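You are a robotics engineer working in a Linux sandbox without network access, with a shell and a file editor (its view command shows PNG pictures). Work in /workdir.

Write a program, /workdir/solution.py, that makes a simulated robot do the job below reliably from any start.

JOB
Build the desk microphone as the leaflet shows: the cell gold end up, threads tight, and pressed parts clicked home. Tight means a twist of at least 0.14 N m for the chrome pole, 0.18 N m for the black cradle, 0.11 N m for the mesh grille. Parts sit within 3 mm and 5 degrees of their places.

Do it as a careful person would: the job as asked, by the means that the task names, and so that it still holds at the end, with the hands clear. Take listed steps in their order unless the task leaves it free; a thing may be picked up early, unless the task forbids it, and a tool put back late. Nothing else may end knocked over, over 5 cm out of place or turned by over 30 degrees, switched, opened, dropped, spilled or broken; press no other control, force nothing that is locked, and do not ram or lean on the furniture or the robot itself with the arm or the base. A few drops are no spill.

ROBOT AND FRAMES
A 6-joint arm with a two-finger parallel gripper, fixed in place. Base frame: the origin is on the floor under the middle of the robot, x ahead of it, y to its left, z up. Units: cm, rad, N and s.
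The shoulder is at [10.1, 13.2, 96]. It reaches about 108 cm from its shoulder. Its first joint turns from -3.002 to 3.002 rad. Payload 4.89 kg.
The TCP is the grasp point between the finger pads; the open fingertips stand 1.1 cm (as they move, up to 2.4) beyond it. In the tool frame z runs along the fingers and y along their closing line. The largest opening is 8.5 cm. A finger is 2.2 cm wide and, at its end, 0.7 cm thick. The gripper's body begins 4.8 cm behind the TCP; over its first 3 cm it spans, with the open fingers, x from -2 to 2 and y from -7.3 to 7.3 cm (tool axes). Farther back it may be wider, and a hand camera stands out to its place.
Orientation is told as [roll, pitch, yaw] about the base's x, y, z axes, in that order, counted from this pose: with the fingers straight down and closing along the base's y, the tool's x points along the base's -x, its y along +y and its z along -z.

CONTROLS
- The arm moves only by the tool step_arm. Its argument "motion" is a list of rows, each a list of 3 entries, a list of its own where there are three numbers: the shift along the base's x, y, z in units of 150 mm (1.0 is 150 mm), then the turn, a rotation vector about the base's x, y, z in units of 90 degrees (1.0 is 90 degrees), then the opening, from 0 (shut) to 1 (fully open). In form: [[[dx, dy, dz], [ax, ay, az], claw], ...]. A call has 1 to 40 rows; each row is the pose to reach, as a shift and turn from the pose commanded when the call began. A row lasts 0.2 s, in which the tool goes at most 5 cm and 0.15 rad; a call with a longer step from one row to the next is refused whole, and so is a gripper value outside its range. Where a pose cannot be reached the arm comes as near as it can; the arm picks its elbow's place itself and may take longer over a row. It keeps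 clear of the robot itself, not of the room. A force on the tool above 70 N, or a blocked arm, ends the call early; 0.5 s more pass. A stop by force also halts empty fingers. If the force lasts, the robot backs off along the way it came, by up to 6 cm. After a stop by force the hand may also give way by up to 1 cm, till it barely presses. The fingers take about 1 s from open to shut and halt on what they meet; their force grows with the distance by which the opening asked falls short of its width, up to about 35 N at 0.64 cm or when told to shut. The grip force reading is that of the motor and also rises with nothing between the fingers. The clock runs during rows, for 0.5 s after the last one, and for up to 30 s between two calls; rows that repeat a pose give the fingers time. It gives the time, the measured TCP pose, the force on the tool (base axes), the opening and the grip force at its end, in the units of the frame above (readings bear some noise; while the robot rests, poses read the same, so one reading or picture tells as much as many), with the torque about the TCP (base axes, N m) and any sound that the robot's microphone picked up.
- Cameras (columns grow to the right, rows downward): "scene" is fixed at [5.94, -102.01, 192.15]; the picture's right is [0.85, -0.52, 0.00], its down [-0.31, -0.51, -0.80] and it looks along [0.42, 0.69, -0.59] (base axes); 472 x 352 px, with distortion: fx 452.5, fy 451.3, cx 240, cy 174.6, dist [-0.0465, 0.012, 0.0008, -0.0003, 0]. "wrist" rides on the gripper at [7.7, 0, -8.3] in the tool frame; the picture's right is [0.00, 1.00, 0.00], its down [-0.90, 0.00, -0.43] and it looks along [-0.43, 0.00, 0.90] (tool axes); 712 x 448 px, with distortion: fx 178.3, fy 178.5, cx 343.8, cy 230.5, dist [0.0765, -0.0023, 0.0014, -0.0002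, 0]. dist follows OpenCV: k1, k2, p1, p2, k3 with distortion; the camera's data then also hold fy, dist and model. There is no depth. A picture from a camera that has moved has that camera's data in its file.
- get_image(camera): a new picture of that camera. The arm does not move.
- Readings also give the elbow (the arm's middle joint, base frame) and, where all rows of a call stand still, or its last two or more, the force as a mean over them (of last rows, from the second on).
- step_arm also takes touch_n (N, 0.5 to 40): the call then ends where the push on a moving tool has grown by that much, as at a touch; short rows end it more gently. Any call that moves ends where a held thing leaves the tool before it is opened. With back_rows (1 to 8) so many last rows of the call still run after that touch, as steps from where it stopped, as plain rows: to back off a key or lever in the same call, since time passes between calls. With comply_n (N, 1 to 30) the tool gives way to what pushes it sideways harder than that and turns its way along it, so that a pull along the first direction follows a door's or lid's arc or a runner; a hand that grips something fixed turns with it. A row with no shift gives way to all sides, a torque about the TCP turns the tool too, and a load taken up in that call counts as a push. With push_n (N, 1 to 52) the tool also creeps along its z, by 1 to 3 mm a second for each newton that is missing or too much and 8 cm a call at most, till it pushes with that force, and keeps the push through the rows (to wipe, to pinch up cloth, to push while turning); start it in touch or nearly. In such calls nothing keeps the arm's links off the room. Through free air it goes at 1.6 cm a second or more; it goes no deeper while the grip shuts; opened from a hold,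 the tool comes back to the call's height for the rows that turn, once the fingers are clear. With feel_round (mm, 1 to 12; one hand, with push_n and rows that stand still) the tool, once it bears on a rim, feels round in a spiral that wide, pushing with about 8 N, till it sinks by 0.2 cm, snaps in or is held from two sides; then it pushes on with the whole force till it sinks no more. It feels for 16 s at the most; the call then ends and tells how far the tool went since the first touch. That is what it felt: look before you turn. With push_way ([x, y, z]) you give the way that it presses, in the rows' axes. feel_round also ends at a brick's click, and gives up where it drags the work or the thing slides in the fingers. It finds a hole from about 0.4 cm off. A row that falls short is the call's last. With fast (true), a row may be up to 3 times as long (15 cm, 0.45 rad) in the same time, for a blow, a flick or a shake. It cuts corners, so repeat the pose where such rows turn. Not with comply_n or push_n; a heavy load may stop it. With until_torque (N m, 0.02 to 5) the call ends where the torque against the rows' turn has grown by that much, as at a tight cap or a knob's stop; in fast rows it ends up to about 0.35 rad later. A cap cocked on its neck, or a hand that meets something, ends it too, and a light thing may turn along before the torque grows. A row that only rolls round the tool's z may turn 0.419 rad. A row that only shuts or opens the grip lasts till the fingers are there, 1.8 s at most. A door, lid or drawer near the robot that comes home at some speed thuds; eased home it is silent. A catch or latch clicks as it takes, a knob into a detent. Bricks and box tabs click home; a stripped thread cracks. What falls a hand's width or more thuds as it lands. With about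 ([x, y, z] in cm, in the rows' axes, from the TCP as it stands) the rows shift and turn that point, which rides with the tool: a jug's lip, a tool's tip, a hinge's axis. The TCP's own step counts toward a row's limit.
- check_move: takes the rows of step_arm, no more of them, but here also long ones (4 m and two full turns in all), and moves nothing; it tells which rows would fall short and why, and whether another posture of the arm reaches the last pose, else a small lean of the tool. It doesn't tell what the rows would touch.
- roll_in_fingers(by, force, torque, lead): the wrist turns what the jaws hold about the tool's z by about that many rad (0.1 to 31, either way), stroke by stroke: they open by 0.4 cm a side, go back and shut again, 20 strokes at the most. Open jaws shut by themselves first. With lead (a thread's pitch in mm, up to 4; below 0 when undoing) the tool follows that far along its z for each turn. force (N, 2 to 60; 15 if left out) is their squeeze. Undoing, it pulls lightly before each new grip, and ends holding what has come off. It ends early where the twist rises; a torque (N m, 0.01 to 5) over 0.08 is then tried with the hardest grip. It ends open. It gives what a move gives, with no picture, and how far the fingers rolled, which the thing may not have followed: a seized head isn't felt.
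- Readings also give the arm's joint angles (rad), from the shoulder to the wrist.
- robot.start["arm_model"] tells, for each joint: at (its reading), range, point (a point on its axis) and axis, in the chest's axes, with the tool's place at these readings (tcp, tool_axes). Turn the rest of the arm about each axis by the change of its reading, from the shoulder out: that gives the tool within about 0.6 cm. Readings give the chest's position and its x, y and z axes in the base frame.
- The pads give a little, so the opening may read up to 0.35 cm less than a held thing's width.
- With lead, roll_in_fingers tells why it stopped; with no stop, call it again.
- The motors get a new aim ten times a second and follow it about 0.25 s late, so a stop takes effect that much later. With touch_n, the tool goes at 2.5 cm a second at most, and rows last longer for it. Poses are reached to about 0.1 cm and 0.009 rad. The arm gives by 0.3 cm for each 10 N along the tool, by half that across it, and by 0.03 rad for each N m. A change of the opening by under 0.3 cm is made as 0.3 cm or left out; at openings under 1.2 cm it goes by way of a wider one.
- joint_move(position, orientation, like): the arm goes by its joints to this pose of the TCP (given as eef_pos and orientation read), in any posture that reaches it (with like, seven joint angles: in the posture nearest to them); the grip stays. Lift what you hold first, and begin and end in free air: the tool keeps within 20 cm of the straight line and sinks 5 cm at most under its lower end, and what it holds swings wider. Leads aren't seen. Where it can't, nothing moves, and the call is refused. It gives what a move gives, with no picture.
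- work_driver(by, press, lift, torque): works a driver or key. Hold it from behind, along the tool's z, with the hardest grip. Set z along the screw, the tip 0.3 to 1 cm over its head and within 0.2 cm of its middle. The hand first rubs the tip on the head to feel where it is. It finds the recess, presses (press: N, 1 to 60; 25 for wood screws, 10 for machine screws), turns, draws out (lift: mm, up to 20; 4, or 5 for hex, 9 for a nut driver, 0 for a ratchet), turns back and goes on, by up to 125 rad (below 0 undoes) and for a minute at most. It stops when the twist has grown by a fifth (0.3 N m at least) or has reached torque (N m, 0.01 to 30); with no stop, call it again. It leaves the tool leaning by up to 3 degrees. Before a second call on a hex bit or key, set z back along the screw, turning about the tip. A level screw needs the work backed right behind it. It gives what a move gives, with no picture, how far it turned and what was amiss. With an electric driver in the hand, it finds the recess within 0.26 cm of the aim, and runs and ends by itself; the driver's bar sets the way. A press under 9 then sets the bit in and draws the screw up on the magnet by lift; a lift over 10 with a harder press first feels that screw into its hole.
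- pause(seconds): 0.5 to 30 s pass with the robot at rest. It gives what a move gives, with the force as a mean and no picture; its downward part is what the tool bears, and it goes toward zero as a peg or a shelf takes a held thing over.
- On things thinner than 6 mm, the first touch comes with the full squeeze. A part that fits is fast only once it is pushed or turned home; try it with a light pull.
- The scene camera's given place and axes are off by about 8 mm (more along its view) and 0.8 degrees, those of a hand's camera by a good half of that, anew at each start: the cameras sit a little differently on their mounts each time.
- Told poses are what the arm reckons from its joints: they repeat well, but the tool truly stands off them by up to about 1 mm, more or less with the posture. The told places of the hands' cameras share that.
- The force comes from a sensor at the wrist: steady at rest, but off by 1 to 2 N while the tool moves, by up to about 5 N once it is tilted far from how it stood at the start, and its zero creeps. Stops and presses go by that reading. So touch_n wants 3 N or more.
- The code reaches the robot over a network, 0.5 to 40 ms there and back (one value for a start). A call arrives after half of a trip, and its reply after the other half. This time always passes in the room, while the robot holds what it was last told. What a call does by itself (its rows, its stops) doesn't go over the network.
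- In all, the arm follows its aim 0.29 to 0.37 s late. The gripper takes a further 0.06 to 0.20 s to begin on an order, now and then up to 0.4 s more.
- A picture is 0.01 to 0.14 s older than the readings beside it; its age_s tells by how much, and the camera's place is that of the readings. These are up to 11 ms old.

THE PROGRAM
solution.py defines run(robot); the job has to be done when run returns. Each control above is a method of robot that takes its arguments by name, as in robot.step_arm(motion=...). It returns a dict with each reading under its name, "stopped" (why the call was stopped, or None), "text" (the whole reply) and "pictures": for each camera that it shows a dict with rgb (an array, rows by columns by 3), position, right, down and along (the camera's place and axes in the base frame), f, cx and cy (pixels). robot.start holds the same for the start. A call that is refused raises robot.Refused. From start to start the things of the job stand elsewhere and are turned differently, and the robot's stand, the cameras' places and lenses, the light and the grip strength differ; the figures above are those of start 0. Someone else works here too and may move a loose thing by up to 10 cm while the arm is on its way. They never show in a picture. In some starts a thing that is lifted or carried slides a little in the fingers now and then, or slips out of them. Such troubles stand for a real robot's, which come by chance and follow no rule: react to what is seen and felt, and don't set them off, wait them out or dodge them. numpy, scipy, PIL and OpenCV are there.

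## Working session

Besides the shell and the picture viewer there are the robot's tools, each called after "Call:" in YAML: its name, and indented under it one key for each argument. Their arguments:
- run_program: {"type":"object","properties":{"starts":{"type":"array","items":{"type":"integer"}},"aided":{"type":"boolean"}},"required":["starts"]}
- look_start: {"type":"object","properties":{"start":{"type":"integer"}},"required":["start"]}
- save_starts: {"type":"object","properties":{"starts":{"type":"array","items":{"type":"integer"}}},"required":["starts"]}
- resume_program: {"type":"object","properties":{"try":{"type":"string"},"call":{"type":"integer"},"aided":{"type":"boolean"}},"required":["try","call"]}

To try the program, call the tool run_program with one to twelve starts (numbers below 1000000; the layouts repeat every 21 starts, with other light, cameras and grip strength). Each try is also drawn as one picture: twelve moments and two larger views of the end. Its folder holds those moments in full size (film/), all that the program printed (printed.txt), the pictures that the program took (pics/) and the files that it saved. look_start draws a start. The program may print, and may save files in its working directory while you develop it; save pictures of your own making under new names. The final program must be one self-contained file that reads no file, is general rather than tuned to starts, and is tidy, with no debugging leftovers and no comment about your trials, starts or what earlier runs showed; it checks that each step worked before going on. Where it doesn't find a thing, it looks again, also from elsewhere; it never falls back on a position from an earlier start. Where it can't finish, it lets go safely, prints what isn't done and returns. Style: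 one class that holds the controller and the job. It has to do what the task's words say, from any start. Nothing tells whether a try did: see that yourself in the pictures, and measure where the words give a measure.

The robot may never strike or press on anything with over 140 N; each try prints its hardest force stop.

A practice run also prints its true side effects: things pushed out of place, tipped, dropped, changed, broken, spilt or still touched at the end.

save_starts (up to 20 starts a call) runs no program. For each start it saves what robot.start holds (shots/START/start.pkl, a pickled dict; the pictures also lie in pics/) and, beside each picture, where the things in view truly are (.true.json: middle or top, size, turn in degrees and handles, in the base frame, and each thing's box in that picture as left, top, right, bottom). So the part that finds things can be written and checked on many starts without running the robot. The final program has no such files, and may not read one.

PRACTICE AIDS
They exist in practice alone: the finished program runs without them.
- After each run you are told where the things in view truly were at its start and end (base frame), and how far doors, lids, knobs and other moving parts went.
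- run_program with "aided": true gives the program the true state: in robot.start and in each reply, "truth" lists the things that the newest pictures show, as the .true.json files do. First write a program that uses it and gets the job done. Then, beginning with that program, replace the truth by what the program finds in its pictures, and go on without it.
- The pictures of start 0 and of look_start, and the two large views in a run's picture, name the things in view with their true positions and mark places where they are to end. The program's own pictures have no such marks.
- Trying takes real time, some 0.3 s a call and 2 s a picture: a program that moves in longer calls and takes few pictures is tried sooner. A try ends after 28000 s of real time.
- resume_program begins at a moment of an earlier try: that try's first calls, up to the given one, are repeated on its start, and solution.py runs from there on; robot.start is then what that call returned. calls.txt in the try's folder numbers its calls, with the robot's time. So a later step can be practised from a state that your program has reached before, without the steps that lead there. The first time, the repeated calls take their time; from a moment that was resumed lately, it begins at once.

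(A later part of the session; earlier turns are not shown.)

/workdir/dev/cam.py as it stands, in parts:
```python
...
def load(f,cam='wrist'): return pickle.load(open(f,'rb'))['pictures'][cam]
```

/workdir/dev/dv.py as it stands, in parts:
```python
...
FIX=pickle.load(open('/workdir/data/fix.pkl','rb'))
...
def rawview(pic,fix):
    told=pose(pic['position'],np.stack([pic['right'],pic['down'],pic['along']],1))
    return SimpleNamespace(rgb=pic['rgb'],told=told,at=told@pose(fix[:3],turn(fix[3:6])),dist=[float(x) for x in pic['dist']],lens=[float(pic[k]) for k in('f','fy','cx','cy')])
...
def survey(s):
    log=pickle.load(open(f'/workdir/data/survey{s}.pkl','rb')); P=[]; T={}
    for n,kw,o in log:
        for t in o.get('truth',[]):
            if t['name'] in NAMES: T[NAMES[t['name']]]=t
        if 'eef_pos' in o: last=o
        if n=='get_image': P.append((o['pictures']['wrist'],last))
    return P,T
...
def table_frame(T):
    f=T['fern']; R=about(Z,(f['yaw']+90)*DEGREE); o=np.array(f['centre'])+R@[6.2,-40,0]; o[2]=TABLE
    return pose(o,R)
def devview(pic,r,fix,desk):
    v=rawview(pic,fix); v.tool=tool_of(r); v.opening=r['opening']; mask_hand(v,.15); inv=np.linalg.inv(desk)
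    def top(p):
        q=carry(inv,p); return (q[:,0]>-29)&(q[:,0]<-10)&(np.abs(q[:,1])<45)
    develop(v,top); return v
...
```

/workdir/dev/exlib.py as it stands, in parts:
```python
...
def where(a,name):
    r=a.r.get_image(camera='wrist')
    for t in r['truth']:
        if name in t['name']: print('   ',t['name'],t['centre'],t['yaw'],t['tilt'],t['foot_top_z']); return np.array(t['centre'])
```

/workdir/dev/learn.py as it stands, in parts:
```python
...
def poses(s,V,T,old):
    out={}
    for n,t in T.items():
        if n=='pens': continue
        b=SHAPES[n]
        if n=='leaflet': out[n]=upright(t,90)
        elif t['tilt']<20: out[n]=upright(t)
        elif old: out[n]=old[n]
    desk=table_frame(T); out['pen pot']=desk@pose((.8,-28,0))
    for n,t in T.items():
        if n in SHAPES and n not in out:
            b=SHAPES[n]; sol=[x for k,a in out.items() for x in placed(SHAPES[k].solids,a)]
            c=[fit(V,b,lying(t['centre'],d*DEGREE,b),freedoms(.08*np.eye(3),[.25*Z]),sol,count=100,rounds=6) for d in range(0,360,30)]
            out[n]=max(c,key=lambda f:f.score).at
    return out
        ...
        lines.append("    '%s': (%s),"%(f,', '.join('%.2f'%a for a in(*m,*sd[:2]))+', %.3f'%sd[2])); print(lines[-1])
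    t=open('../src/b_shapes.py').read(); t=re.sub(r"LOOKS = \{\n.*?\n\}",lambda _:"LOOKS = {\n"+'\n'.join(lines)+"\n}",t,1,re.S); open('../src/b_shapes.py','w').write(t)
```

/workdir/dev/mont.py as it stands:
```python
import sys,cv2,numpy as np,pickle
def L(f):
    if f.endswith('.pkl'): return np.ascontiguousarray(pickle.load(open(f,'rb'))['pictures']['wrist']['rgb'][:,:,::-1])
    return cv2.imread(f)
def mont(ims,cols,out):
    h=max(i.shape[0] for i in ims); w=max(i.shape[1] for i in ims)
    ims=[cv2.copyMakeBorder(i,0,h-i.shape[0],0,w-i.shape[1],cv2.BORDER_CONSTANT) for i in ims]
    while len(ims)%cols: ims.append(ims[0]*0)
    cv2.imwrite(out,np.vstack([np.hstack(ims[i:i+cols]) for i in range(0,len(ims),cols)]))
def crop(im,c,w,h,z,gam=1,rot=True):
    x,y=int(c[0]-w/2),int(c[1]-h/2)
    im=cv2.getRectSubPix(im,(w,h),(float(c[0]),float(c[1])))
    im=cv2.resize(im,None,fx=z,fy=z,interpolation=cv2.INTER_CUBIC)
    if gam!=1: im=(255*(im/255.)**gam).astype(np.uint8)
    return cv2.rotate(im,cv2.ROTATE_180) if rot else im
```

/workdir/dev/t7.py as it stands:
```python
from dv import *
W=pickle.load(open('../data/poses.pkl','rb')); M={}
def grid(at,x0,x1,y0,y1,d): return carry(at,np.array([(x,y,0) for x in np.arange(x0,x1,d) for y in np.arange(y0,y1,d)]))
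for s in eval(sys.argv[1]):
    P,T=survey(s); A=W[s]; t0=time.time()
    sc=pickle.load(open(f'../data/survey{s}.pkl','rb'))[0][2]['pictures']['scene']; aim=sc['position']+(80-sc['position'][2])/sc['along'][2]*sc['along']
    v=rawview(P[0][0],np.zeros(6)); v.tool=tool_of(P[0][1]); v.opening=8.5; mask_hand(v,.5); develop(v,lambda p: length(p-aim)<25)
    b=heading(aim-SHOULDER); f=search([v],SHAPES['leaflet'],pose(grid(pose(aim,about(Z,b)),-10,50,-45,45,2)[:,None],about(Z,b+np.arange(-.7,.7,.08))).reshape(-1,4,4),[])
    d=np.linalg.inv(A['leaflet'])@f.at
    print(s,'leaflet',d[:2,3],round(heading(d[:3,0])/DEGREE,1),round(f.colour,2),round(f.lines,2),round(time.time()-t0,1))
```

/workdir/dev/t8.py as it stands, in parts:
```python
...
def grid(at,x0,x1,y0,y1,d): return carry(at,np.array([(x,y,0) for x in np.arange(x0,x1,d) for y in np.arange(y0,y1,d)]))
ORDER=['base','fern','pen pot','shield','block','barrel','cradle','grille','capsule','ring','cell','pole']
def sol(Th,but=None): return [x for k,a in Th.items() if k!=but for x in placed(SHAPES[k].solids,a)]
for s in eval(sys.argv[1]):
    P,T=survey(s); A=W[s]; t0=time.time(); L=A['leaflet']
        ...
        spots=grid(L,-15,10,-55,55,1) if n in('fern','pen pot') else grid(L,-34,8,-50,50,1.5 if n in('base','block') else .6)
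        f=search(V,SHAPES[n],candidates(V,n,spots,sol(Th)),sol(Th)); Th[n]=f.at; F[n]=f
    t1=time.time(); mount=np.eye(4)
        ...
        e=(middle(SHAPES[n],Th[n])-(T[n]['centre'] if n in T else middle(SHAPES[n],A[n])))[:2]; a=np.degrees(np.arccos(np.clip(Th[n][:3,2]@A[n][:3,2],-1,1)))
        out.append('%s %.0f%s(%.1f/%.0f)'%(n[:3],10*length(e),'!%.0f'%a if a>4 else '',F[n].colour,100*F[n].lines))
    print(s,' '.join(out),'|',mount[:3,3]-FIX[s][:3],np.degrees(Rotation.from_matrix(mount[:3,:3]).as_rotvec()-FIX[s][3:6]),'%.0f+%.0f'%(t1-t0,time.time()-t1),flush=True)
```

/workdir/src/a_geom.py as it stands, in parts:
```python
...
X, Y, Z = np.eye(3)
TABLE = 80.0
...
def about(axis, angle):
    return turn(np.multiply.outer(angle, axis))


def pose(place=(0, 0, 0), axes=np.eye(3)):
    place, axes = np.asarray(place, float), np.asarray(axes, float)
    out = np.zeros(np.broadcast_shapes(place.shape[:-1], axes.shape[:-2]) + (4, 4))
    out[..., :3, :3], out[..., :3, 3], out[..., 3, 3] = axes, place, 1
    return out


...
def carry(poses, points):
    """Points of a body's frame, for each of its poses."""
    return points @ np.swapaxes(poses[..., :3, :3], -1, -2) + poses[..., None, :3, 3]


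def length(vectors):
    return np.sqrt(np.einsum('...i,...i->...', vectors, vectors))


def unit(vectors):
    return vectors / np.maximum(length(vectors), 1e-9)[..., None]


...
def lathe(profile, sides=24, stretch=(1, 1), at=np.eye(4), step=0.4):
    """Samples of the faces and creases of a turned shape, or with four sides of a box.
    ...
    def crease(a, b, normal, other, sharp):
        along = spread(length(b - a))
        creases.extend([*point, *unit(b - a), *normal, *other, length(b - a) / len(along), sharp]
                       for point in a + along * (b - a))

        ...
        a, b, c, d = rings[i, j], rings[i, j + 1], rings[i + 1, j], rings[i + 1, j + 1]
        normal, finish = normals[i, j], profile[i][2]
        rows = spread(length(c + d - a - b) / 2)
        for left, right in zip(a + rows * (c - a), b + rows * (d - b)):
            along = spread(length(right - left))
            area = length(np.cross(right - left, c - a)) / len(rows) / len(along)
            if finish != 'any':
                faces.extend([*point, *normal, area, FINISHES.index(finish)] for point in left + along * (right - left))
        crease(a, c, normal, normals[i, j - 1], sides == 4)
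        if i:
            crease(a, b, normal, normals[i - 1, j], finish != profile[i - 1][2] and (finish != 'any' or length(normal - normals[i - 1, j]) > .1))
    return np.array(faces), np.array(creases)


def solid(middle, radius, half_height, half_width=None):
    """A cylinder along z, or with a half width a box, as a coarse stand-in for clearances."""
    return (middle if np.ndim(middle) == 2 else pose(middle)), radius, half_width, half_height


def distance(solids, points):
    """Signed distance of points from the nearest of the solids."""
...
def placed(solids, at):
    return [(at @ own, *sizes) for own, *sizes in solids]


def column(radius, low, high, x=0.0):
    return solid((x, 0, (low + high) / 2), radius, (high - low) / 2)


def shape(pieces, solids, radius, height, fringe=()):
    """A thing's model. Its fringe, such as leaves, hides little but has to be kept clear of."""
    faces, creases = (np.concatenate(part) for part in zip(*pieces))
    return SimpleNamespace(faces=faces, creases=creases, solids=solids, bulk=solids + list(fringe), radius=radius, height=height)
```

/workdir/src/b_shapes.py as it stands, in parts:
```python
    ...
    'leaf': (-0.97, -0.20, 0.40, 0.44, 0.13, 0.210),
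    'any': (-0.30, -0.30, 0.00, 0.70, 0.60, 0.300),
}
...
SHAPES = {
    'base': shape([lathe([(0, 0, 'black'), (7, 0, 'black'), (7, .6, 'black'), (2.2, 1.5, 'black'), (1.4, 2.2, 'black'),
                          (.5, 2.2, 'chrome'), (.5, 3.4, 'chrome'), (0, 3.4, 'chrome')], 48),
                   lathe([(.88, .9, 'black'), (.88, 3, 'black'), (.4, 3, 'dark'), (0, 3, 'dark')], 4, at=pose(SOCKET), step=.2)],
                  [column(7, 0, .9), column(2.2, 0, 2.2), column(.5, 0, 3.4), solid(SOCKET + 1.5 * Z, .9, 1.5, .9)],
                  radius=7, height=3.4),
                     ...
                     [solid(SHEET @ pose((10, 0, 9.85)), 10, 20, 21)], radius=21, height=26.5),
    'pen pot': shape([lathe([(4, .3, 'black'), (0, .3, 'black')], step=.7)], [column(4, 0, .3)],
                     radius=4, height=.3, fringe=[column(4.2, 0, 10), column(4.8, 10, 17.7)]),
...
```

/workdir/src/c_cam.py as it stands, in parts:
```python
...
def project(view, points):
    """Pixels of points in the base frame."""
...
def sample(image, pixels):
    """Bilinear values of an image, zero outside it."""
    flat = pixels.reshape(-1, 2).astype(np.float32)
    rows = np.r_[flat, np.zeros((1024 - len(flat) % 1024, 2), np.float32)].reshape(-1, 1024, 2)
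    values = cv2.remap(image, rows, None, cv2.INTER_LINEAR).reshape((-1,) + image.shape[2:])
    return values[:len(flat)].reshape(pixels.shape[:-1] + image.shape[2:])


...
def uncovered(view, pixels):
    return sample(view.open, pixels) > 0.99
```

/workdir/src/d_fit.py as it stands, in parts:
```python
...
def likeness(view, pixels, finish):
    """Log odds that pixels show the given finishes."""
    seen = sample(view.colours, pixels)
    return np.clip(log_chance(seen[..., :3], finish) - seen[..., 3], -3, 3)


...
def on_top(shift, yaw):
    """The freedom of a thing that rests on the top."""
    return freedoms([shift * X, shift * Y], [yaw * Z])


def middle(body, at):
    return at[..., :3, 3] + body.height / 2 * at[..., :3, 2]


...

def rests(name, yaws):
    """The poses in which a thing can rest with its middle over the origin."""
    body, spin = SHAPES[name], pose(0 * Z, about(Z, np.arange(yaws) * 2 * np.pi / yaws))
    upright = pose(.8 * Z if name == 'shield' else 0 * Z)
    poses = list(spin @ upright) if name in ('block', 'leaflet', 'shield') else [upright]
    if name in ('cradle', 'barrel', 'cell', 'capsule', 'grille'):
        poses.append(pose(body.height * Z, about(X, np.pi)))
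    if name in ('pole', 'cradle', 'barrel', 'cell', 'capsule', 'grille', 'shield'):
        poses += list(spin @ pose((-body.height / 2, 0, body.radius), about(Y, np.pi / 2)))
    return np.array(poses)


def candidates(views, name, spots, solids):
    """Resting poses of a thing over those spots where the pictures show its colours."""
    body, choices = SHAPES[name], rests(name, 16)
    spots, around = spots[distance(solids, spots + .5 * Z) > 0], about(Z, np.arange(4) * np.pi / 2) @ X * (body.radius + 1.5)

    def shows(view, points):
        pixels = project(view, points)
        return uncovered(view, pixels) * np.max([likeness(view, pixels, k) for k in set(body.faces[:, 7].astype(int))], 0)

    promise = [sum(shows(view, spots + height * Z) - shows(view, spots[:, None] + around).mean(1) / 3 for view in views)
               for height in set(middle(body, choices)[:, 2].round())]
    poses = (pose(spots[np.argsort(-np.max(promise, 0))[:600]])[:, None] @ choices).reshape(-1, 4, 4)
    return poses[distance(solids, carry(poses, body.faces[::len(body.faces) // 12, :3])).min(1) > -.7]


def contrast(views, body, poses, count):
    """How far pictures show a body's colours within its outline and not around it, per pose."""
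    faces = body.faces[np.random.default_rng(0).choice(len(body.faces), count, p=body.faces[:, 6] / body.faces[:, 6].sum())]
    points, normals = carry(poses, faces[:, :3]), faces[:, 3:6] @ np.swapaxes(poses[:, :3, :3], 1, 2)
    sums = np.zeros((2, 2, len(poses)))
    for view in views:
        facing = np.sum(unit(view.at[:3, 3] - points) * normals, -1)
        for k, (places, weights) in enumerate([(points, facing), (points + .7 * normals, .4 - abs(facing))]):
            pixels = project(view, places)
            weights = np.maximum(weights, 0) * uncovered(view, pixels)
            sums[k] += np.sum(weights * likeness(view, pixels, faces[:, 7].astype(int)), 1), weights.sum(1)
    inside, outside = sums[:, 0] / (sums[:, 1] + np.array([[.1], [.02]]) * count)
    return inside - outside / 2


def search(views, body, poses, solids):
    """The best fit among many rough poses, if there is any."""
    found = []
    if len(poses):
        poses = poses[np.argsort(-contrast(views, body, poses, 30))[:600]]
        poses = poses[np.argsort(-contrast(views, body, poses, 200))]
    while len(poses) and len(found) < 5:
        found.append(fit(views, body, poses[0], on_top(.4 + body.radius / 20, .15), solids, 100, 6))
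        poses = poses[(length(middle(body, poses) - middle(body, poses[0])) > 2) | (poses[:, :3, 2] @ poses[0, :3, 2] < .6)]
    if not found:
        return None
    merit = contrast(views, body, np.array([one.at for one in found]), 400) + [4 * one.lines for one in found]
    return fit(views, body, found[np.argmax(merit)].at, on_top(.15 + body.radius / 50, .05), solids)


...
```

View /workdir/pics/a.png

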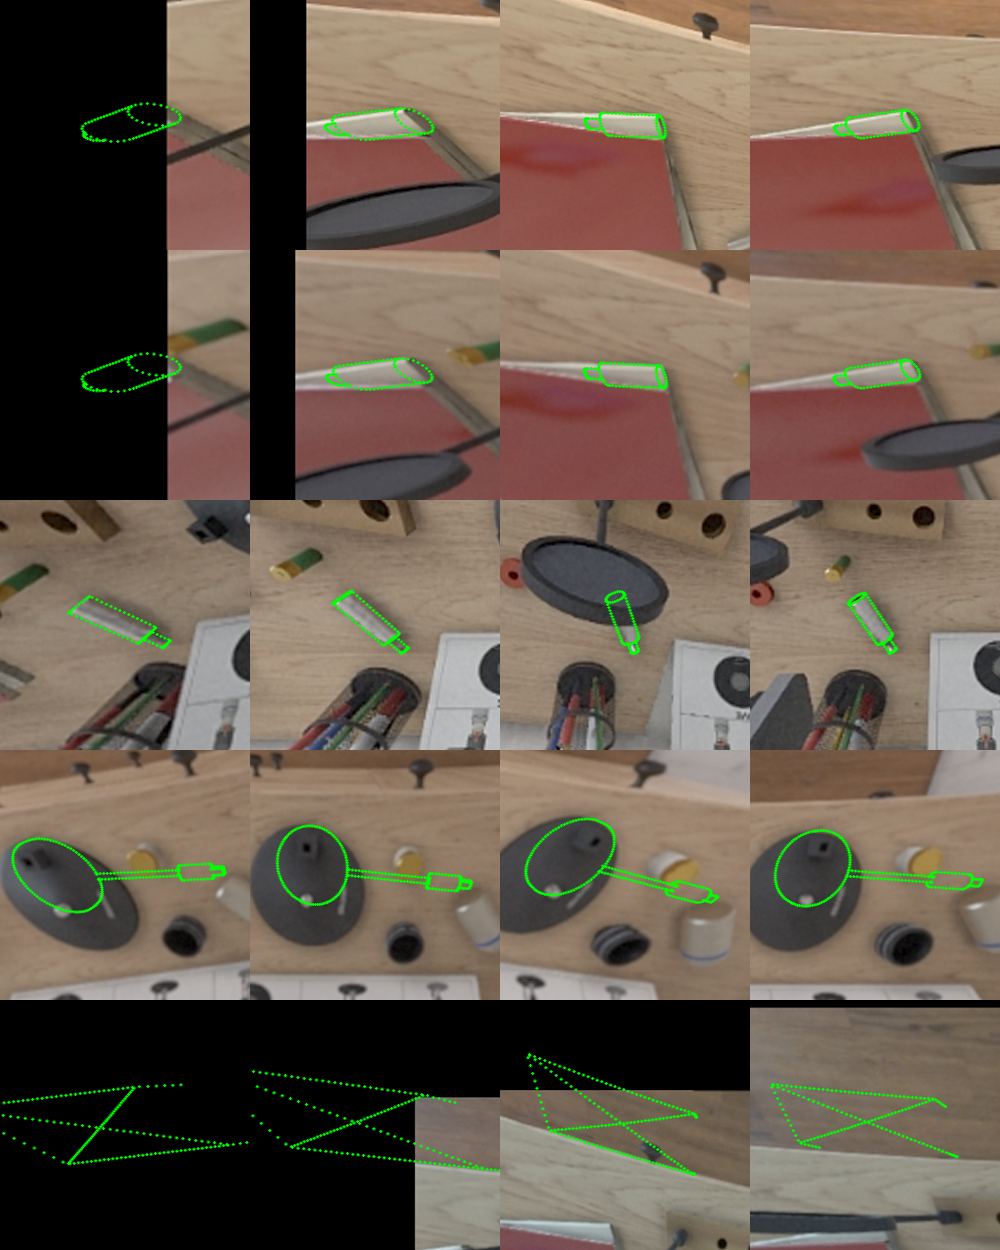

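```bash
cd /workdir/dev; cat > t10.py <<'E'
from dv import *
W=pickle.load(open('../data/poses.pkl','rb')); ims=[]
for s in (0,1,7,12,17,20):
    P,T=survey(s); L=table_frame(T); v=rawview(P[5][0],FIX[s])
    G=carry(L,np.array([[(x,y,1.) for y in np.arange(-35,-95,-.125)] for x in np.arange(15,-35,-.125)]))
    im=np.ascontiguousarray(sample(v.rgb,project(v,G))[:,:,::-1])
    for k in range(0,480,80): cv2.line(im,(k,0),(k,400),(0,255,0)); cv2.line(im,(0,k),(480,k),(0,255,0))
    ims.append(im)
mont(ims,3,'/workdir/pics/a.png')
E
python t10.py
```

```text
(no output)
```

View /workdir/pics/a.png

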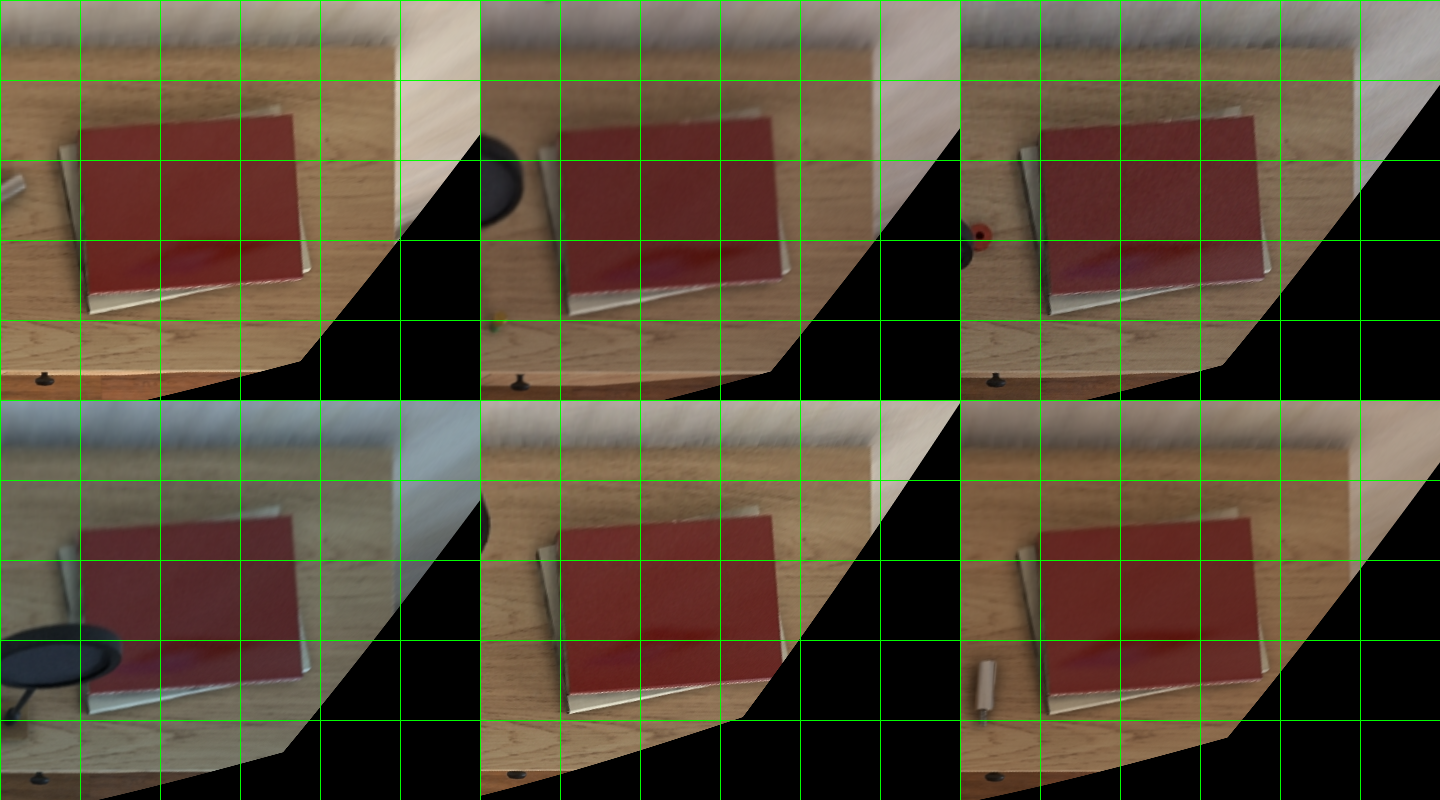

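```bash
cd /workdir; python - <<'E'
p='src/b_shapes.py'; s=open(p).read()
s=s.replace("    'pen pot': shape(","""    'magazines': shape([lathe([(1, 1, 'maroon'), (0, 1, 'maroon')], 4, (10.3, 13.3), step=1.5)], [solid(.5 * Z, 10.3, .5, 13.3)],
                       radius=13, height=1, fringe=[solid(.7 * Z, 12.8, .9, 15.5)]),
    'pen pot': shape(""")
s=s.replace("    'any': (","    'maroon': (-0.5, 0.3, -0.25, 0.2, 0.15, 0.06),\n    'any': (")
s=s.replace("[column(7, 0, .9), column(2.2, 0, 2.2),","[column(7, 0, .7), column(4.5, 0, 1.2), column(2.2, 0, 2.2),")
open(p,'w').write(s)
p='src/a_geom.py'; s=open(p).read()
s=s.replace("crease(a, c, normal, normals[i, j - 1], sides == 4)","crease(a, c, normal, normals[i, j - 1], normal @ normals[i, j - 1] < .5)")
open(p,'w').write(s)
p='src/d_fit.py'; s=open(p).read()
i=s.index("    sums = np.zeros"); j=s.index("def search")
s=s[:i]+'''    total, weight = 0, 0
    for view in views:
        facing = np.sum(unit(view.at[:3, 3] - points) * normals, -1)
        for places, worth in (points, np.maximum(facing, 0)), (points + .7 * normals, 3 * np.minimum(abs(facing) - .4, 0)):
            pixels = project(view, places)
            total += np.sum(worth * uncovered(view, pixels) * likeness(view, pixels, faces[:, 7].astype(int)), 1)
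        weight += np.maximum(facing, 0).sum(1)
    return total / (weight + 1)


'''+s[j:]
s=s.replace("if name in ('block', 'leaflet', 'shield')","if name in ('block', 'magazines', 'shield')").replace("> -.7]","> -.4]")
open(p,'w').write(s)
p='dev/learn.py'; s=open(p).read()
s=s.replace("out['pen pot']=desk@pose((.8,-28,0))","out['pen pot']=desk@pose((.8,-28,0)); out['magazines']=desk@pose((-10.5,-59,0),about(Z,.07))").replace("re.S); open","flags=re.S); open").replace(",t,1,",",t,count=1,")
open(p,'w').write(s)
p='dev/t8.py'; s=open(p).read()
s=s.replace("'pen pot','shield'","'pen pot','magazines','shield'").replace("placed(SHAPES[k].solids,a)]","placed(SHAPES[k].solids,a)]\ndef bulk(Th): return [x for k,a in Th.items() for x in placed(SHAPES[k].bulk,a)]").replace("candidates(V,n,spots,sol(Th))","candidates(V,n,spots,bulk(Th))")
s=s.replace("        f=search","        if n=='magazines': spots=grid(L,-24,4,-75,75,2)\n        if n=='block': spots=spots[length(spots-Th['shield'][:3,3])<7]\n        f=search")
open(p,'w').write(s)
E
cd dev; export OMP_NUM_THREADS=1 OPENBLAS_NUM_THREADS=1; python learn.py keep | tail -4;  python t7.py "range(21)" | awk '{printf "%s; ",$0}'; echo; python t8.py "range(0,11)" > /tmp/a & python t8.py "range(11,21)" > /tmp/b; wait; cat /tmp/a /tmp/b | sed 's/|.*\] /| /'
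```

```text
    'paper': (0.45, -0.45, -0.02, 0.24, 0.04, 0.013),
    'leaf': (-0.97, -0.20, 0.40, 0.44, 0.13, 0.211),
    'maroon': (-0.38, 0.30, -0.33, 0.15, 0.15, 0.070),
    'any': (-0.30, -0.30, 0.00, 0.70, 0.60, 0.300),
0 leaflet [-24.4  -30.16] 70.7 0.41 0.12 0.4; 1 leaflet [-39.62 -42.96] 14.1 -3.0 0.19 0.4; 2 leaflet [-38.53 -34.12] 25.4 -3.0 0.19 0.4; 3 leaflet [-9.54 10.27] -58.7 -0.01 0.25 0.5; 4 leaflet [-33.72 -55.62] 41.2 -2.77 0.26 0.4; 5 leaflet [-33.74 -53.27] 29.9 0.0 0.12 0.4; 6 leaflet [0.25 0.36] -1.1 1.13 0.51 0.4; 7 leaflet [-27.57 -53.35] 18.4 -0.6 0.2 0.4; 8 leaflet [-41.49 -61.01] 15.4 -2.82 0.22 0.4; 9 leaflet [-34.8  -48.93] 28.4 -3.0 0.12 0.4; 10 leaflet [-39.78 -61.89] 23.0 -3.0 0.24 0.4; 11 leaflet [-30.06 -52.63] 40.0 0.0 0.32 0.4; 12 leaflet [-26.56 -46.85] 45.7 -3.0 0.11 0.4; 13 leaflet [-25.45 -50.07] 39.5 -0.01 0.12 0.4; 14 leaflet [ 0.56 -0.31] 1.6 1.26 0.64 0.4; 15 leaflet [-35.44 -64.57] 30.6 0.0 0.0 0.4; 16 leaflet [-14.9  -17.59] 71.3 -0.14 0.28 0.3; 17 leaflet [-33.02 -55.55] 39.2 -3.0 0.27 0.3; 18 leaflet [-39.21 -57.92] 38.4 0.0 0.0 0.3; 19 leaflet [-33.56 -57.91] 66.8 0.0 0.05 0.4; 20 leaflet [-28.38 -53.22] 42.1 -2.07 0.26 0.3; 
0 bas 1(2.8/50) fer 19(2.2/31) pen 308(0.0/0) mag 7(2.7/0) shi 0(2.3/56) blo 1(2.4/36) bar 10!178(0.6/26) cra 241!90(-1.9/28) gri 0!174(1.1/33) cap 4!180(-1.7/53) rin 1(2.8/63) cel 487!180(-1.2/24) pol 20!180(1.9/48) | 24+12
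1 bas 1(2.7/48) fer 23(2.2/31) pen 861(0.5/0) mag 4(2.5/0) shi 578(-2.6/18) blo 548(2.6/12) bar 0(1.9/43) cra 218!90(-1.9/23) gri 1(2.7/44) cap 168!180(-1.2/16) rin 1(2.8/57) cel 1(2.5/55) pol 1(1.8/44) | 23+12
2 bas 1(2.6/53) fer 21(2.3/33) pen 347(0.0/0) mag 6(2.8/0) shi 570(-2.4/16) blo 477(-1.6/17) bar 6!179(0.8/35) cra 406!90(-2.0/23) gri 1(2.5/48) cap 91!180(-1.2/19) rin 1(2.7/65) cel 1(2.3/58) pol 2(1.2/47) | 25+14
3 bas 1(2.7/48) fer 19(2.2/31) pen 348(0.0/0) mag 7(2.5/0) shi 473(-1.3/17) blo 499(1.7/5) bar 1(1.9/43) cra 1(2.7/44) gri 1(2.3/44) cap 3!180(-1.3/53) rin 1(2.7/62) cel 0(2.7/59) pol 2(1.9/54) | 26+14
4 bas 1(2.6/49) fer 20(2.2/33) pen 348(0.0/0) mag 7(2.7/0) shi 354(-1.4/20) blo 420(2.0/14) bar 2(0.7/43) cra 255!90(-2.6/20) gri 1(2.1/44) cap 127!180(-1.1/20) rin 1(2.8/62) cel 1(2.8/55) pol 1(2.0/51) | 23+12
5 bas 0(2.8/54) fer 20(2.2/34) pen 317(0.0/0) mag 5(2.5/0) shi 113(-1.4/23) blo 2(1.7/32) bar 1(2.1/45) cra 160!90(-2.4/24) gri 1(2.1/48) cap 3!180(-1.3/55) rin 1(2.9/63) cel 0(2.8/58) pol 1(1.4/48) | 26+13
6 bas 2(2.8/52) fer 19(2.0/31) pen 1(1.4/0) mag 7(2.5/0) shi 786(-2.4/10) blo 1021(-3.0/66) bar 1(1.8/37) cra 486!90(-1.9/22) gri 1(2.4/47) cap 125!180(-1.1/18) rin 2(2.4/63) cel 609!180(-2.3/33) pol 1(2.2/47) | 27+14
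7 bas 2(2.7/53) fer 19(2.2/34) pen 4(1.2/0) mag 7(2.4/0) shi 828(-1.7/13) blo 685(-1.9/23) bar 2(1.9/45) cra 420!90(-1.6/27) gri 1(2.2/44) cap 5!180(-1.6/52) rin 1(2.5/65) cel 1(1.8/58) pol 3(1.7/47) | 27+13
8 bas 1(2.7/50) fer 17(2.2/32) pen 1(0.9/0) mag 5(2.4/0) shi 637(-2.6/16) blo 628(-1.4/18) bar 1(1.8/43) cra 0(2.5/48) gri 1(2.2/44) cap 249!180(-1.2/19) rin 1(2.8/63) cel 426!180(-0.9/28) pol 1(2.0/50) | 25+13
9 bas 0(2.7/50) fer 15(2.2/33) pen 300(0.0/0) mag 5(2.6/0) shi 94(-0.8/27) blo 3(2.4/31) bar 0(1.9/43) cra 4!90(0.3/30) gri 1(2.6/46) cap 331!180(0.0/28) rin 1(2.3/60) cel 1(2.8/57) pol 2(1.5/43) | 28+14
10 bas 1(2.7/53) fer 16(2.1/34) pen 852(-0.2/0) mag 13(2.3/0) shi 125(-2.4/24) blo 195(2.9/20) bar 1(1.9/43) cra 1(2.5/50) gri 2(1.9/47) cap 159!180(-0.9/19) rin 1(2.8/69) cel 0(2.3/63) pol 584!90(-0.4/24) | 28+13
11 bas 1(2.7/52) fer 18(2.2/32) pen 368(0.0/0) mag 4(2.7/0) shi 563(-2.6/17) blo 519(2.6/16) bar 2(1.8/49) cra 3!90(0.6/31) gri 2(2.2/42) cap 3!180(-1.4/51) rin 2(2.7/61) cel 1(2.8/53) pol 2(1.7/50) | 24+12
12 bas 1(2.7/48) fer 16(2.3/31) pen 331(0.0/0) mag 7(2.7/0) shi 651(-2.0/17) blo 661(3.0/12) bar 0(2.1/44) cra 692!90(-1.1/24) gri 1(2.3/43) cap 2!180(-1.7/51) rin 0(3.0/55) cel 0(2.8/50) pol 2(2.2/45) | 23+12
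13 bas 1(2.6/45) fer 16(2.3/31) pen 853(0.3/0) mag 2(2.6/0) shi 457(-1.5/17) blo 509(2.8/14) bar 1(2.0/39) cra 3!90(-0.0/31) gri 1(2.3/42) cap 3!180(-1.8/45) rin 1(2.4/62) cel 1(2.5/53) pol 0(2.3/52) | 25+14
14 bas 1(2.7/52) fer 16(2.2/33) pen 322(0.0/0) mag 7(2.7/0) shi 647(-2.6/18) blo 544(2.6/22) bar 1(1.8/43) cra 1(2.7/47) gri 3(2.4/48) cap 4!180(-1.4/54) rin 1(2.8/66) cel 1(2.8/54) pol 2(1.1/50) | 25+13
15 bas 0(2.6/48) fer 19(2.2/33) pen 301(0.0/0) mag 7(2.8/0) shi 0(2.1/59) blo 1(1.7/34) bar 1(2.0/41) cra 444!90(-1.2/20) gri 1(2.1/50) cap 0(1.9/61) rin 0(2.7/58) cel 1(2.8/57) pol 2(1.8/48) | 23+13
16 bas 2(2.7/47) fer 18(2.2/33) pen 346(0.0/0) mag 4(2.6/0) shi 2(2.5/53) blo 3(1.9/32) bar 2(0.5/39) cra 3!90(0.2/35) gri 2(2.2/45) cap 106!180(-0.9/20) rin 2(2.7/54) cel 2(2.7/57) pol 3(2.0/53) | 25+13
17 bas 1(2.6/49) fer 23(2.4/35) pen 351(0.0/0) mag 8(2.8/0) shi 597(-2.6/13) blo 494(-1.9/19) bar 1(1.8/46) cra 418!90(-1.7/21) gri 2!177(1.8/36) cap 3!180(-1.4/54) rin 2(2.8/62) cel 563!180(-2.1/35) pol 2(2.0/43) | 27+14
18 bas 1(2.7/49) fer 15(2.3/36) pen 320(0.0/0) mag 7(2.6/0) shi 546(-2.4/17) blo 485(-2.4/19) bar 631!90(-0.2/21) cra 419!90(-1.6/23) gri 1(2.1/46) cap 113!180(1.2/41) rin 1(2.8/60) cel 484!180(-2.8/26) pol 0(1.6/45) | 28+13
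19 bas 1(2.6/52) fer 23(2.2/35) pen 337(0.0/0) mag 7(2.5/0) shi 623(-2.5/16) blo 593(2.9/20) bar 2(2.2/47) cra 185!90(-2.5/26) gri 1(1.8/52) cap 125!180(-1.1/24) rin 2(1.9/59) cel 2(1.3/56) pol 1(2.0/57) | 26+13
20 bas 1(2.7/48) fer 19(2.2/31) pen 346(0.0/0) mag 5(2.5/0) shi 139(-2.6/26) blo 2(2.2/28) bar 2(1.9/40) cra 1(2.8/44) gri 1(2.3/45) cap 3!180(-1.1/53) rin 1(2.7/64) cel 1(2.8/56) pol 681!90(-2.2/32) | 27+14
```

```bash
cd /workdir; python - <<'E'
p='src/d_fit.py'; s=open(p).read()
i=s.index("    total, weight = 0, 0"); j=s.index("def search")
s=s[:i]+'''    total, weight = 0, 0

    def odds(view, places):
        pixels = project(view, places)
        return uncovered(view, pixels) * likeness(view, pixels, faces[:, 7].astype(int))

    for view in views:
        facing = np.sum(unit(view.at[:3, 3] - points) * normals, -1)
        total += np.sum(np.maximum(facing, 0) * odds(view, points), 1)
        total -= np.sum(np.maximum(2 - 5 * abs(facing), 0) * np.maximum(odds(view, points + .7 * normals), 0), 1)
        weight += np.maximum(facing, 0).sum(1)
    return total / (weight + 1)


'''+s[j:]
open(p,'w').write(s)
p='dev/t8.py'; s=open(p).read()
s=s.replace("""        out.append('%s %.0f%s(%.1f/%.0f)'%(n[:3],10*length(e),'!%.0f'%a if a>4 else '',F[n].colour,100*F[n].lines))""","""        if a>4 or length(e)>(3 if n in('fern','magazines') else .35) or F[n].colour<1.2 or F[n].lines<.3*(n not in('pen pot','magazines')): out.append('%s %.0f%s(%.1f/%.0f)'%(n[:3],10*length(e),'!%.0f'%a if a>4 else '',F[n].colour,100*F[n].lines))""")
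open(p,'w').write(s)
E
cd dev; export OMP_NUM_THREADS=1 OPENBLAS_NUM_THREADS=1;  python t7.py "range(21)" | awk '{printf "%s; ",$0}'; echo; python t8.py "range(0,11)" > /tmp/a & python t8.py "range(11,21)" > /tmp/b; wait; cat /tmp/a /tmp/b | sed 's/|.*\] /| /'
```

```text
0 leaflet [ 1.54 -0.03] 1.1 1.16 0.55 0.5; 1 leaflet [ 0.91 -0.2 ] -0.6 1.23 0.59 0.4; 2 leaflet [0.61 0.68] 0.8 1.02 0.64 0.4; 3 leaflet [ 0.44 -0.56] -1.1 0.88 0.53 0.4; 4 leaflet [0.47 0.38] 2.5 0.94 0.53 0.3; 5 leaflet [0.12 0.81] 1.1 1.2 0.56 0.4; 6 leaflet [0.25 0.36] -1.1 1.13 0.51 0.4; 7 leaflet [ 0.79 -0.96] 1.5 1.24 0.54 0.4; 8 leaflet [ 0.46 -0.44] -0.6 0.92 0.58 0.4; 9 leaflet [ 0.29 -0.48] -1.2 0.99 0.65 0.4; 10 leaflet [-0.13 -0.71] -0.4 1.07 0.52 0.4; 11 leaflet [-0.36  0.25] 0.8 1.27 0.58 0.4; 12 leaflet [ 0.5  -0.79] 0.1 1.18 0.59 0.4; 13 leaflet [ 0.49 -0.14] -1.0 1.04 0.55 0.4; 14 leaflet [ 0.56 -0.33] 1.6 1.27 0.64 0.3; 15 leaflet [ 0.58 -0.65] -0.2 0.93 0.53 0.4; 16 leaflet [0.36 0.47] -3.1 1.2 0.5 0.4; 17 leaflet [-0.02 -0.63] -0.4 0.95 0.38 0.4; 18 leaflet [ 0.94 -0.15] 0.7 0.99 0.42 0.4; 19 leaflet [0.91 0.25] 1.7 1.0 0.53 0.4; 20 leaflet [-0.29 -0.61] 0.2 0.86 0.56 0.4; 
0 pen 308(0.0/0) shi 286!90(2.4/19) blo 523(0.7/16) pol 19!179(1.9/48) | 24+12
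1 pen 860(0.5/0) shi 333!90(1.9/18) blo 545(2.6/16) | 25+15
2 pen 347(0.0/0) shi 387!90(2.0/23) blo 563(0.6/19) pol 1(1.2/47) | 24+13
3 pen 348(0.0/0) shi 236!90(2.0/20) | 25+14
4 pen 357(0.0/0) shi 269!90(1.9/29) bar 560!90(0.1/25) | 24+13
5 pen 317(0.0/0) shi 268(-1.8/35) blo 274(-2.2/37) pol 279!168(1.3/56) | 24+13
6 shi 263!90(2.0/23) blo 216(2.2/18) | 23+13
7 pen 4(1.2/0) shi 278!90(1.7/18) blo 453(1.2/13) | 22+13
8 pen 0(0.9/0) shi 267!90(1.9/27) | 22+12
9 pen 300(0.0/0) | 20+11
10 pen 2(1.1/0) shi 361!90(2.4/21) blo 403(-2.3/25) gri 375!144(-0.6/32) pol 277!141(0.3/38) | 19+11Traceback (most recent call last):
  File "/workdir/dev/t8.py", line 15, in <module>
    f=search(V,SHAPES[n],candidates(V,n,spots,bulk(Th)),sol(Th)); Th[n]=f.at; F[n]=f
                                                                        ^^^^
AttributeError: 'NoneType' object has no attribute 'at'
```

```bash
cd /workdir; python - <<'E'
p='src/d_fit.py'; s=open(p).read()
i=s.index("def rests"); j=s.index("def contrast")
s=s[:i]+'''def rests(name, yaws):
    """The ways in which a thing can rest over the origin, each in so many turns as matter."""
    body, spin = SHAPES[name], pose(0 * Z, about(Z, np.arange(yaws) * 2 * np.pi / yaws))
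    upright = pose(.8 * Z if name == 'shield' else 0 * Z)
    ways = [spin @ upright if name in ('block', 'magazines', 'shield') else upright[None]]
    if name in ('pole', 'cradle', 'barrel', 'cell', 'capsule', 'grille', 'shield'):
        ways.append(spin @ pose((-body.heart, 0, body.radius), about(Y, np.pi / 2)))
    if name in ('cradle', 'barrel', 'cell', 'capsule', 'grille'):
        ways.append(pose([body.height * Z], about(X, np.pi)))
    return ways


def candidates(views, name, spots, solids):
    """Resting poses of a thing over those spots where the pictures show its colours."""
    body, poses = SHAPES[name], []
    spots, around = spots[distance(solids, spots + .3 * Z) > 0], about(Z, np.arange(4) * np.pi / 2) @ X * (body.radius + 1.5)

    def shows(view, points):
        pixels = project(view, points)
        return uncovered(view, pixels) * np.max([likeness(view, pixels, k) for k in set(body.faces[:, 7].astype(int))], 0)

    for way in rests(name, 16):
        hearts = spots + carry(way[0], body.heart * Z[None])[0]
        promise = sum(shows(view, hearts) - shows(view, hearts[:, None] + around).mean(1) / 3 for view in views)
        poses.extend((pose(spots[np.argsort(-promise)[:6000 // len(way)]])[:, None] @ way).reshape(-1, 4, 4))
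    points = carry(np.reshape(poses, (-1, 4, 4)), body.faces[::len(body.faces) // 16, :3])
    low = points[..., 2:] < TABLE + 3
    return np.reshape(poses, (-1, 4, 4))[np.sum(distance(solids, np.where(low, points * [1, 1, 0] + (TABLE + .4) * Z, points)) < -.2, 1) < 4]


'''+s[j:]
open(p,'w').write(s)
p='src/a_geom.py'; s=open(p).read()
s=s.replace("""bulk=solids + list(fringe), radius=radius, height=height)""","""bulk=solids + list(fringe), radius=radius,
                           height=height, heart=np.average(faces[:, 2], weights=faces[:, 6]))""")
open(p,'w').write(s)
E
cd dev; export OMP_NUM_THREADS=1 OPENBLAS_NUM_THREADS=1;  python t8.py "range(0,11)" > /tmp/a & python t8.py "range(11,21)" > /tmp/b; wait; cat /tmp/a /tmp/b | sed 's/|.*\] /| /'
```

```text
0 pol 19!179(1.9/48) | 27+12
1 pen 861(0.5/0) shi 189!90(0.1/23) blo 171(-2.4/34) | 24+12
2 pen 862(0.9/0) | 23+12
3 pen 860(0.9/0) | 25+13
4 pen 852(0.4/0) shi 609(-1.5/38) blo 641(1.5/19) bar 561!90(0.2/24) | 26+13
5 pen 856(1.1/0) shi 204!90(0.4/30) blo 191(-2.4/38) | 26+11
6 shi 604(0.6/15) blo 565(0.6/23) | 25+13
7 pol 742!116(1.8/25) | 25+12
8 pen 0(0.9/0) | 25+13
9  | 25+12
10 pen 2(1.1/0) pol 756!134(2.0/25) | 26+12
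11 pen 861(0.5/0) blo 4(2.1/33) | 27+12Traceback (most recent call last):
  File "/workdir/dev/t8.py", line 15, in <module>
    f=search(V,SHAPES[n],candidates(V,n,spots,bulk(Th)),sol(Th)); Th[n]=f.at; F[n]=f
                                                                        ^^^^
AttributeError: 'NoneType' object has no attribute 'at'
```

```bash
cd /workdir/dev; cat > t9.py <<'E'
from dv import *
W=pickle.load(open('../data/poses.pkl','rb')); ims=[]
ORDER=['leaflet','base','fern','pen pot','magazines','shield','block','barrel','cradle','grille','capsule','ring','cell','pole']
def grid(at,x0,x1,y0,y1,d): return carry(at,np.array([(x,y,0) for x in np.arange(x0,x1,d) for y in np.arange(y0,y1,d)]))
def sol(Th,but=None): return [x for k,a in Th.items() if k!=but for x in placed(SHAPES[k].solids,a)]
def bulk(Th): return [x for k,a in Th.items() for x in placed(SHAPES[k].bulk,a)]
for s,n in eval(sys.argv[1]):
    P,T=survey(s); A=W[s]; L=A['leaflet']; Th={k:A[k] for k in ORDER[:ORDER.index(n)]}; b=SHAPES[n]
    V=[devview(p,r,np.zeros(6),L) for p,r in P[1:]]
    spots=grid(L,-15,10,-55,55,1) if n in('fern','pen pot') else grid(L,-34,8,-50,50,.6)
    C=candidates(V,n,spots,bulk(Th)); f=search(V,b,C,sol(Th))
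    g=fit(V,b,A[n],on_top(.2,.03),sol(Th)); near=(length(middle(b,C)-middle(b,g.at))<.8)&(C[:,:3,2]@g.at[:3,2]>.95)
    c30=contrast(V,b,C,30)
    print(s,n,'found at',carry(np.linalg.inv(L),middle(b,f.at)[None])[0],'near',near.sum(),'of',len(C),'rank',near.any() and (c30>c30[near].max()).sum(),'contrast',contrast(V,b,np.array([f.at,g.at]),400),'lines %.2f %.2f'%(f.lines,g.lines),'col %.2f %.2f'%(f.colour,g.colour))
E
python t9.py "[(0,'pole'),(7,'pole'),(10,'pole'),(1,'shield'),(4,'shield'),(6,'shield'),(4,'barrel'),(1,'pen pot'),(3,'pen pot')]"
```

```text
0 pole found at [ -9.61 -37.23   1.1 ] near 8 of 10661 rank 1084 contrast [1.01 0.75] lines 0.43 0.45 col 1.51 1.51
7 pole found at [-33.86  42.27   1.1 ] near 10 of 9972 rank 0 contrast [0.27 0.22] lines 0.23 0.40 col 1.67 0.99
10 pole found at [-32.74  49.42   1.1 ] near 7 of 9796 rank 785 contrast [0.24 0.49] lines 0.25 0.44 col 2.00 1.50
1 shield found at [-20.96 -31.08  12.15] near 64 of 9296 rank 3 contrast [-1.43 -1.52] lines 0.34 0.30 col 1.56 1.81
4 shield found at [-20.19   3.97   0.8 ] near 0 of 8174 rank False contrast [ 1.13 -1.36] lines 0.22 0.36 col 1.65 1.55
6 shield found at [ 3.62 21.21 12.15] near 32 of 8728 rank 72 contrast [-0.55 -2.31] lines 0.16 0.32 col 0.21 1.05
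4 barrel found at [-36.25 -54.39   4.3 ] near 7 of 15326 rank 277 contrast [0.02 0.2 ] lines 0.27 0.40 col 0.97 0.53
1 pen pot found at [-13.5   55.1    0.15] near 2 of 1587 rank 1 contrast [ 0.02 -0.1 ] lines 0.00 0.00 col 0.40 0.93
3 pen pot found at [-14.04  56.55   0.15] near 2 of 1568 rank 3 contrast [ 0.3  -0.38] lines 0.00 0.00 col 0.82 0.99
```

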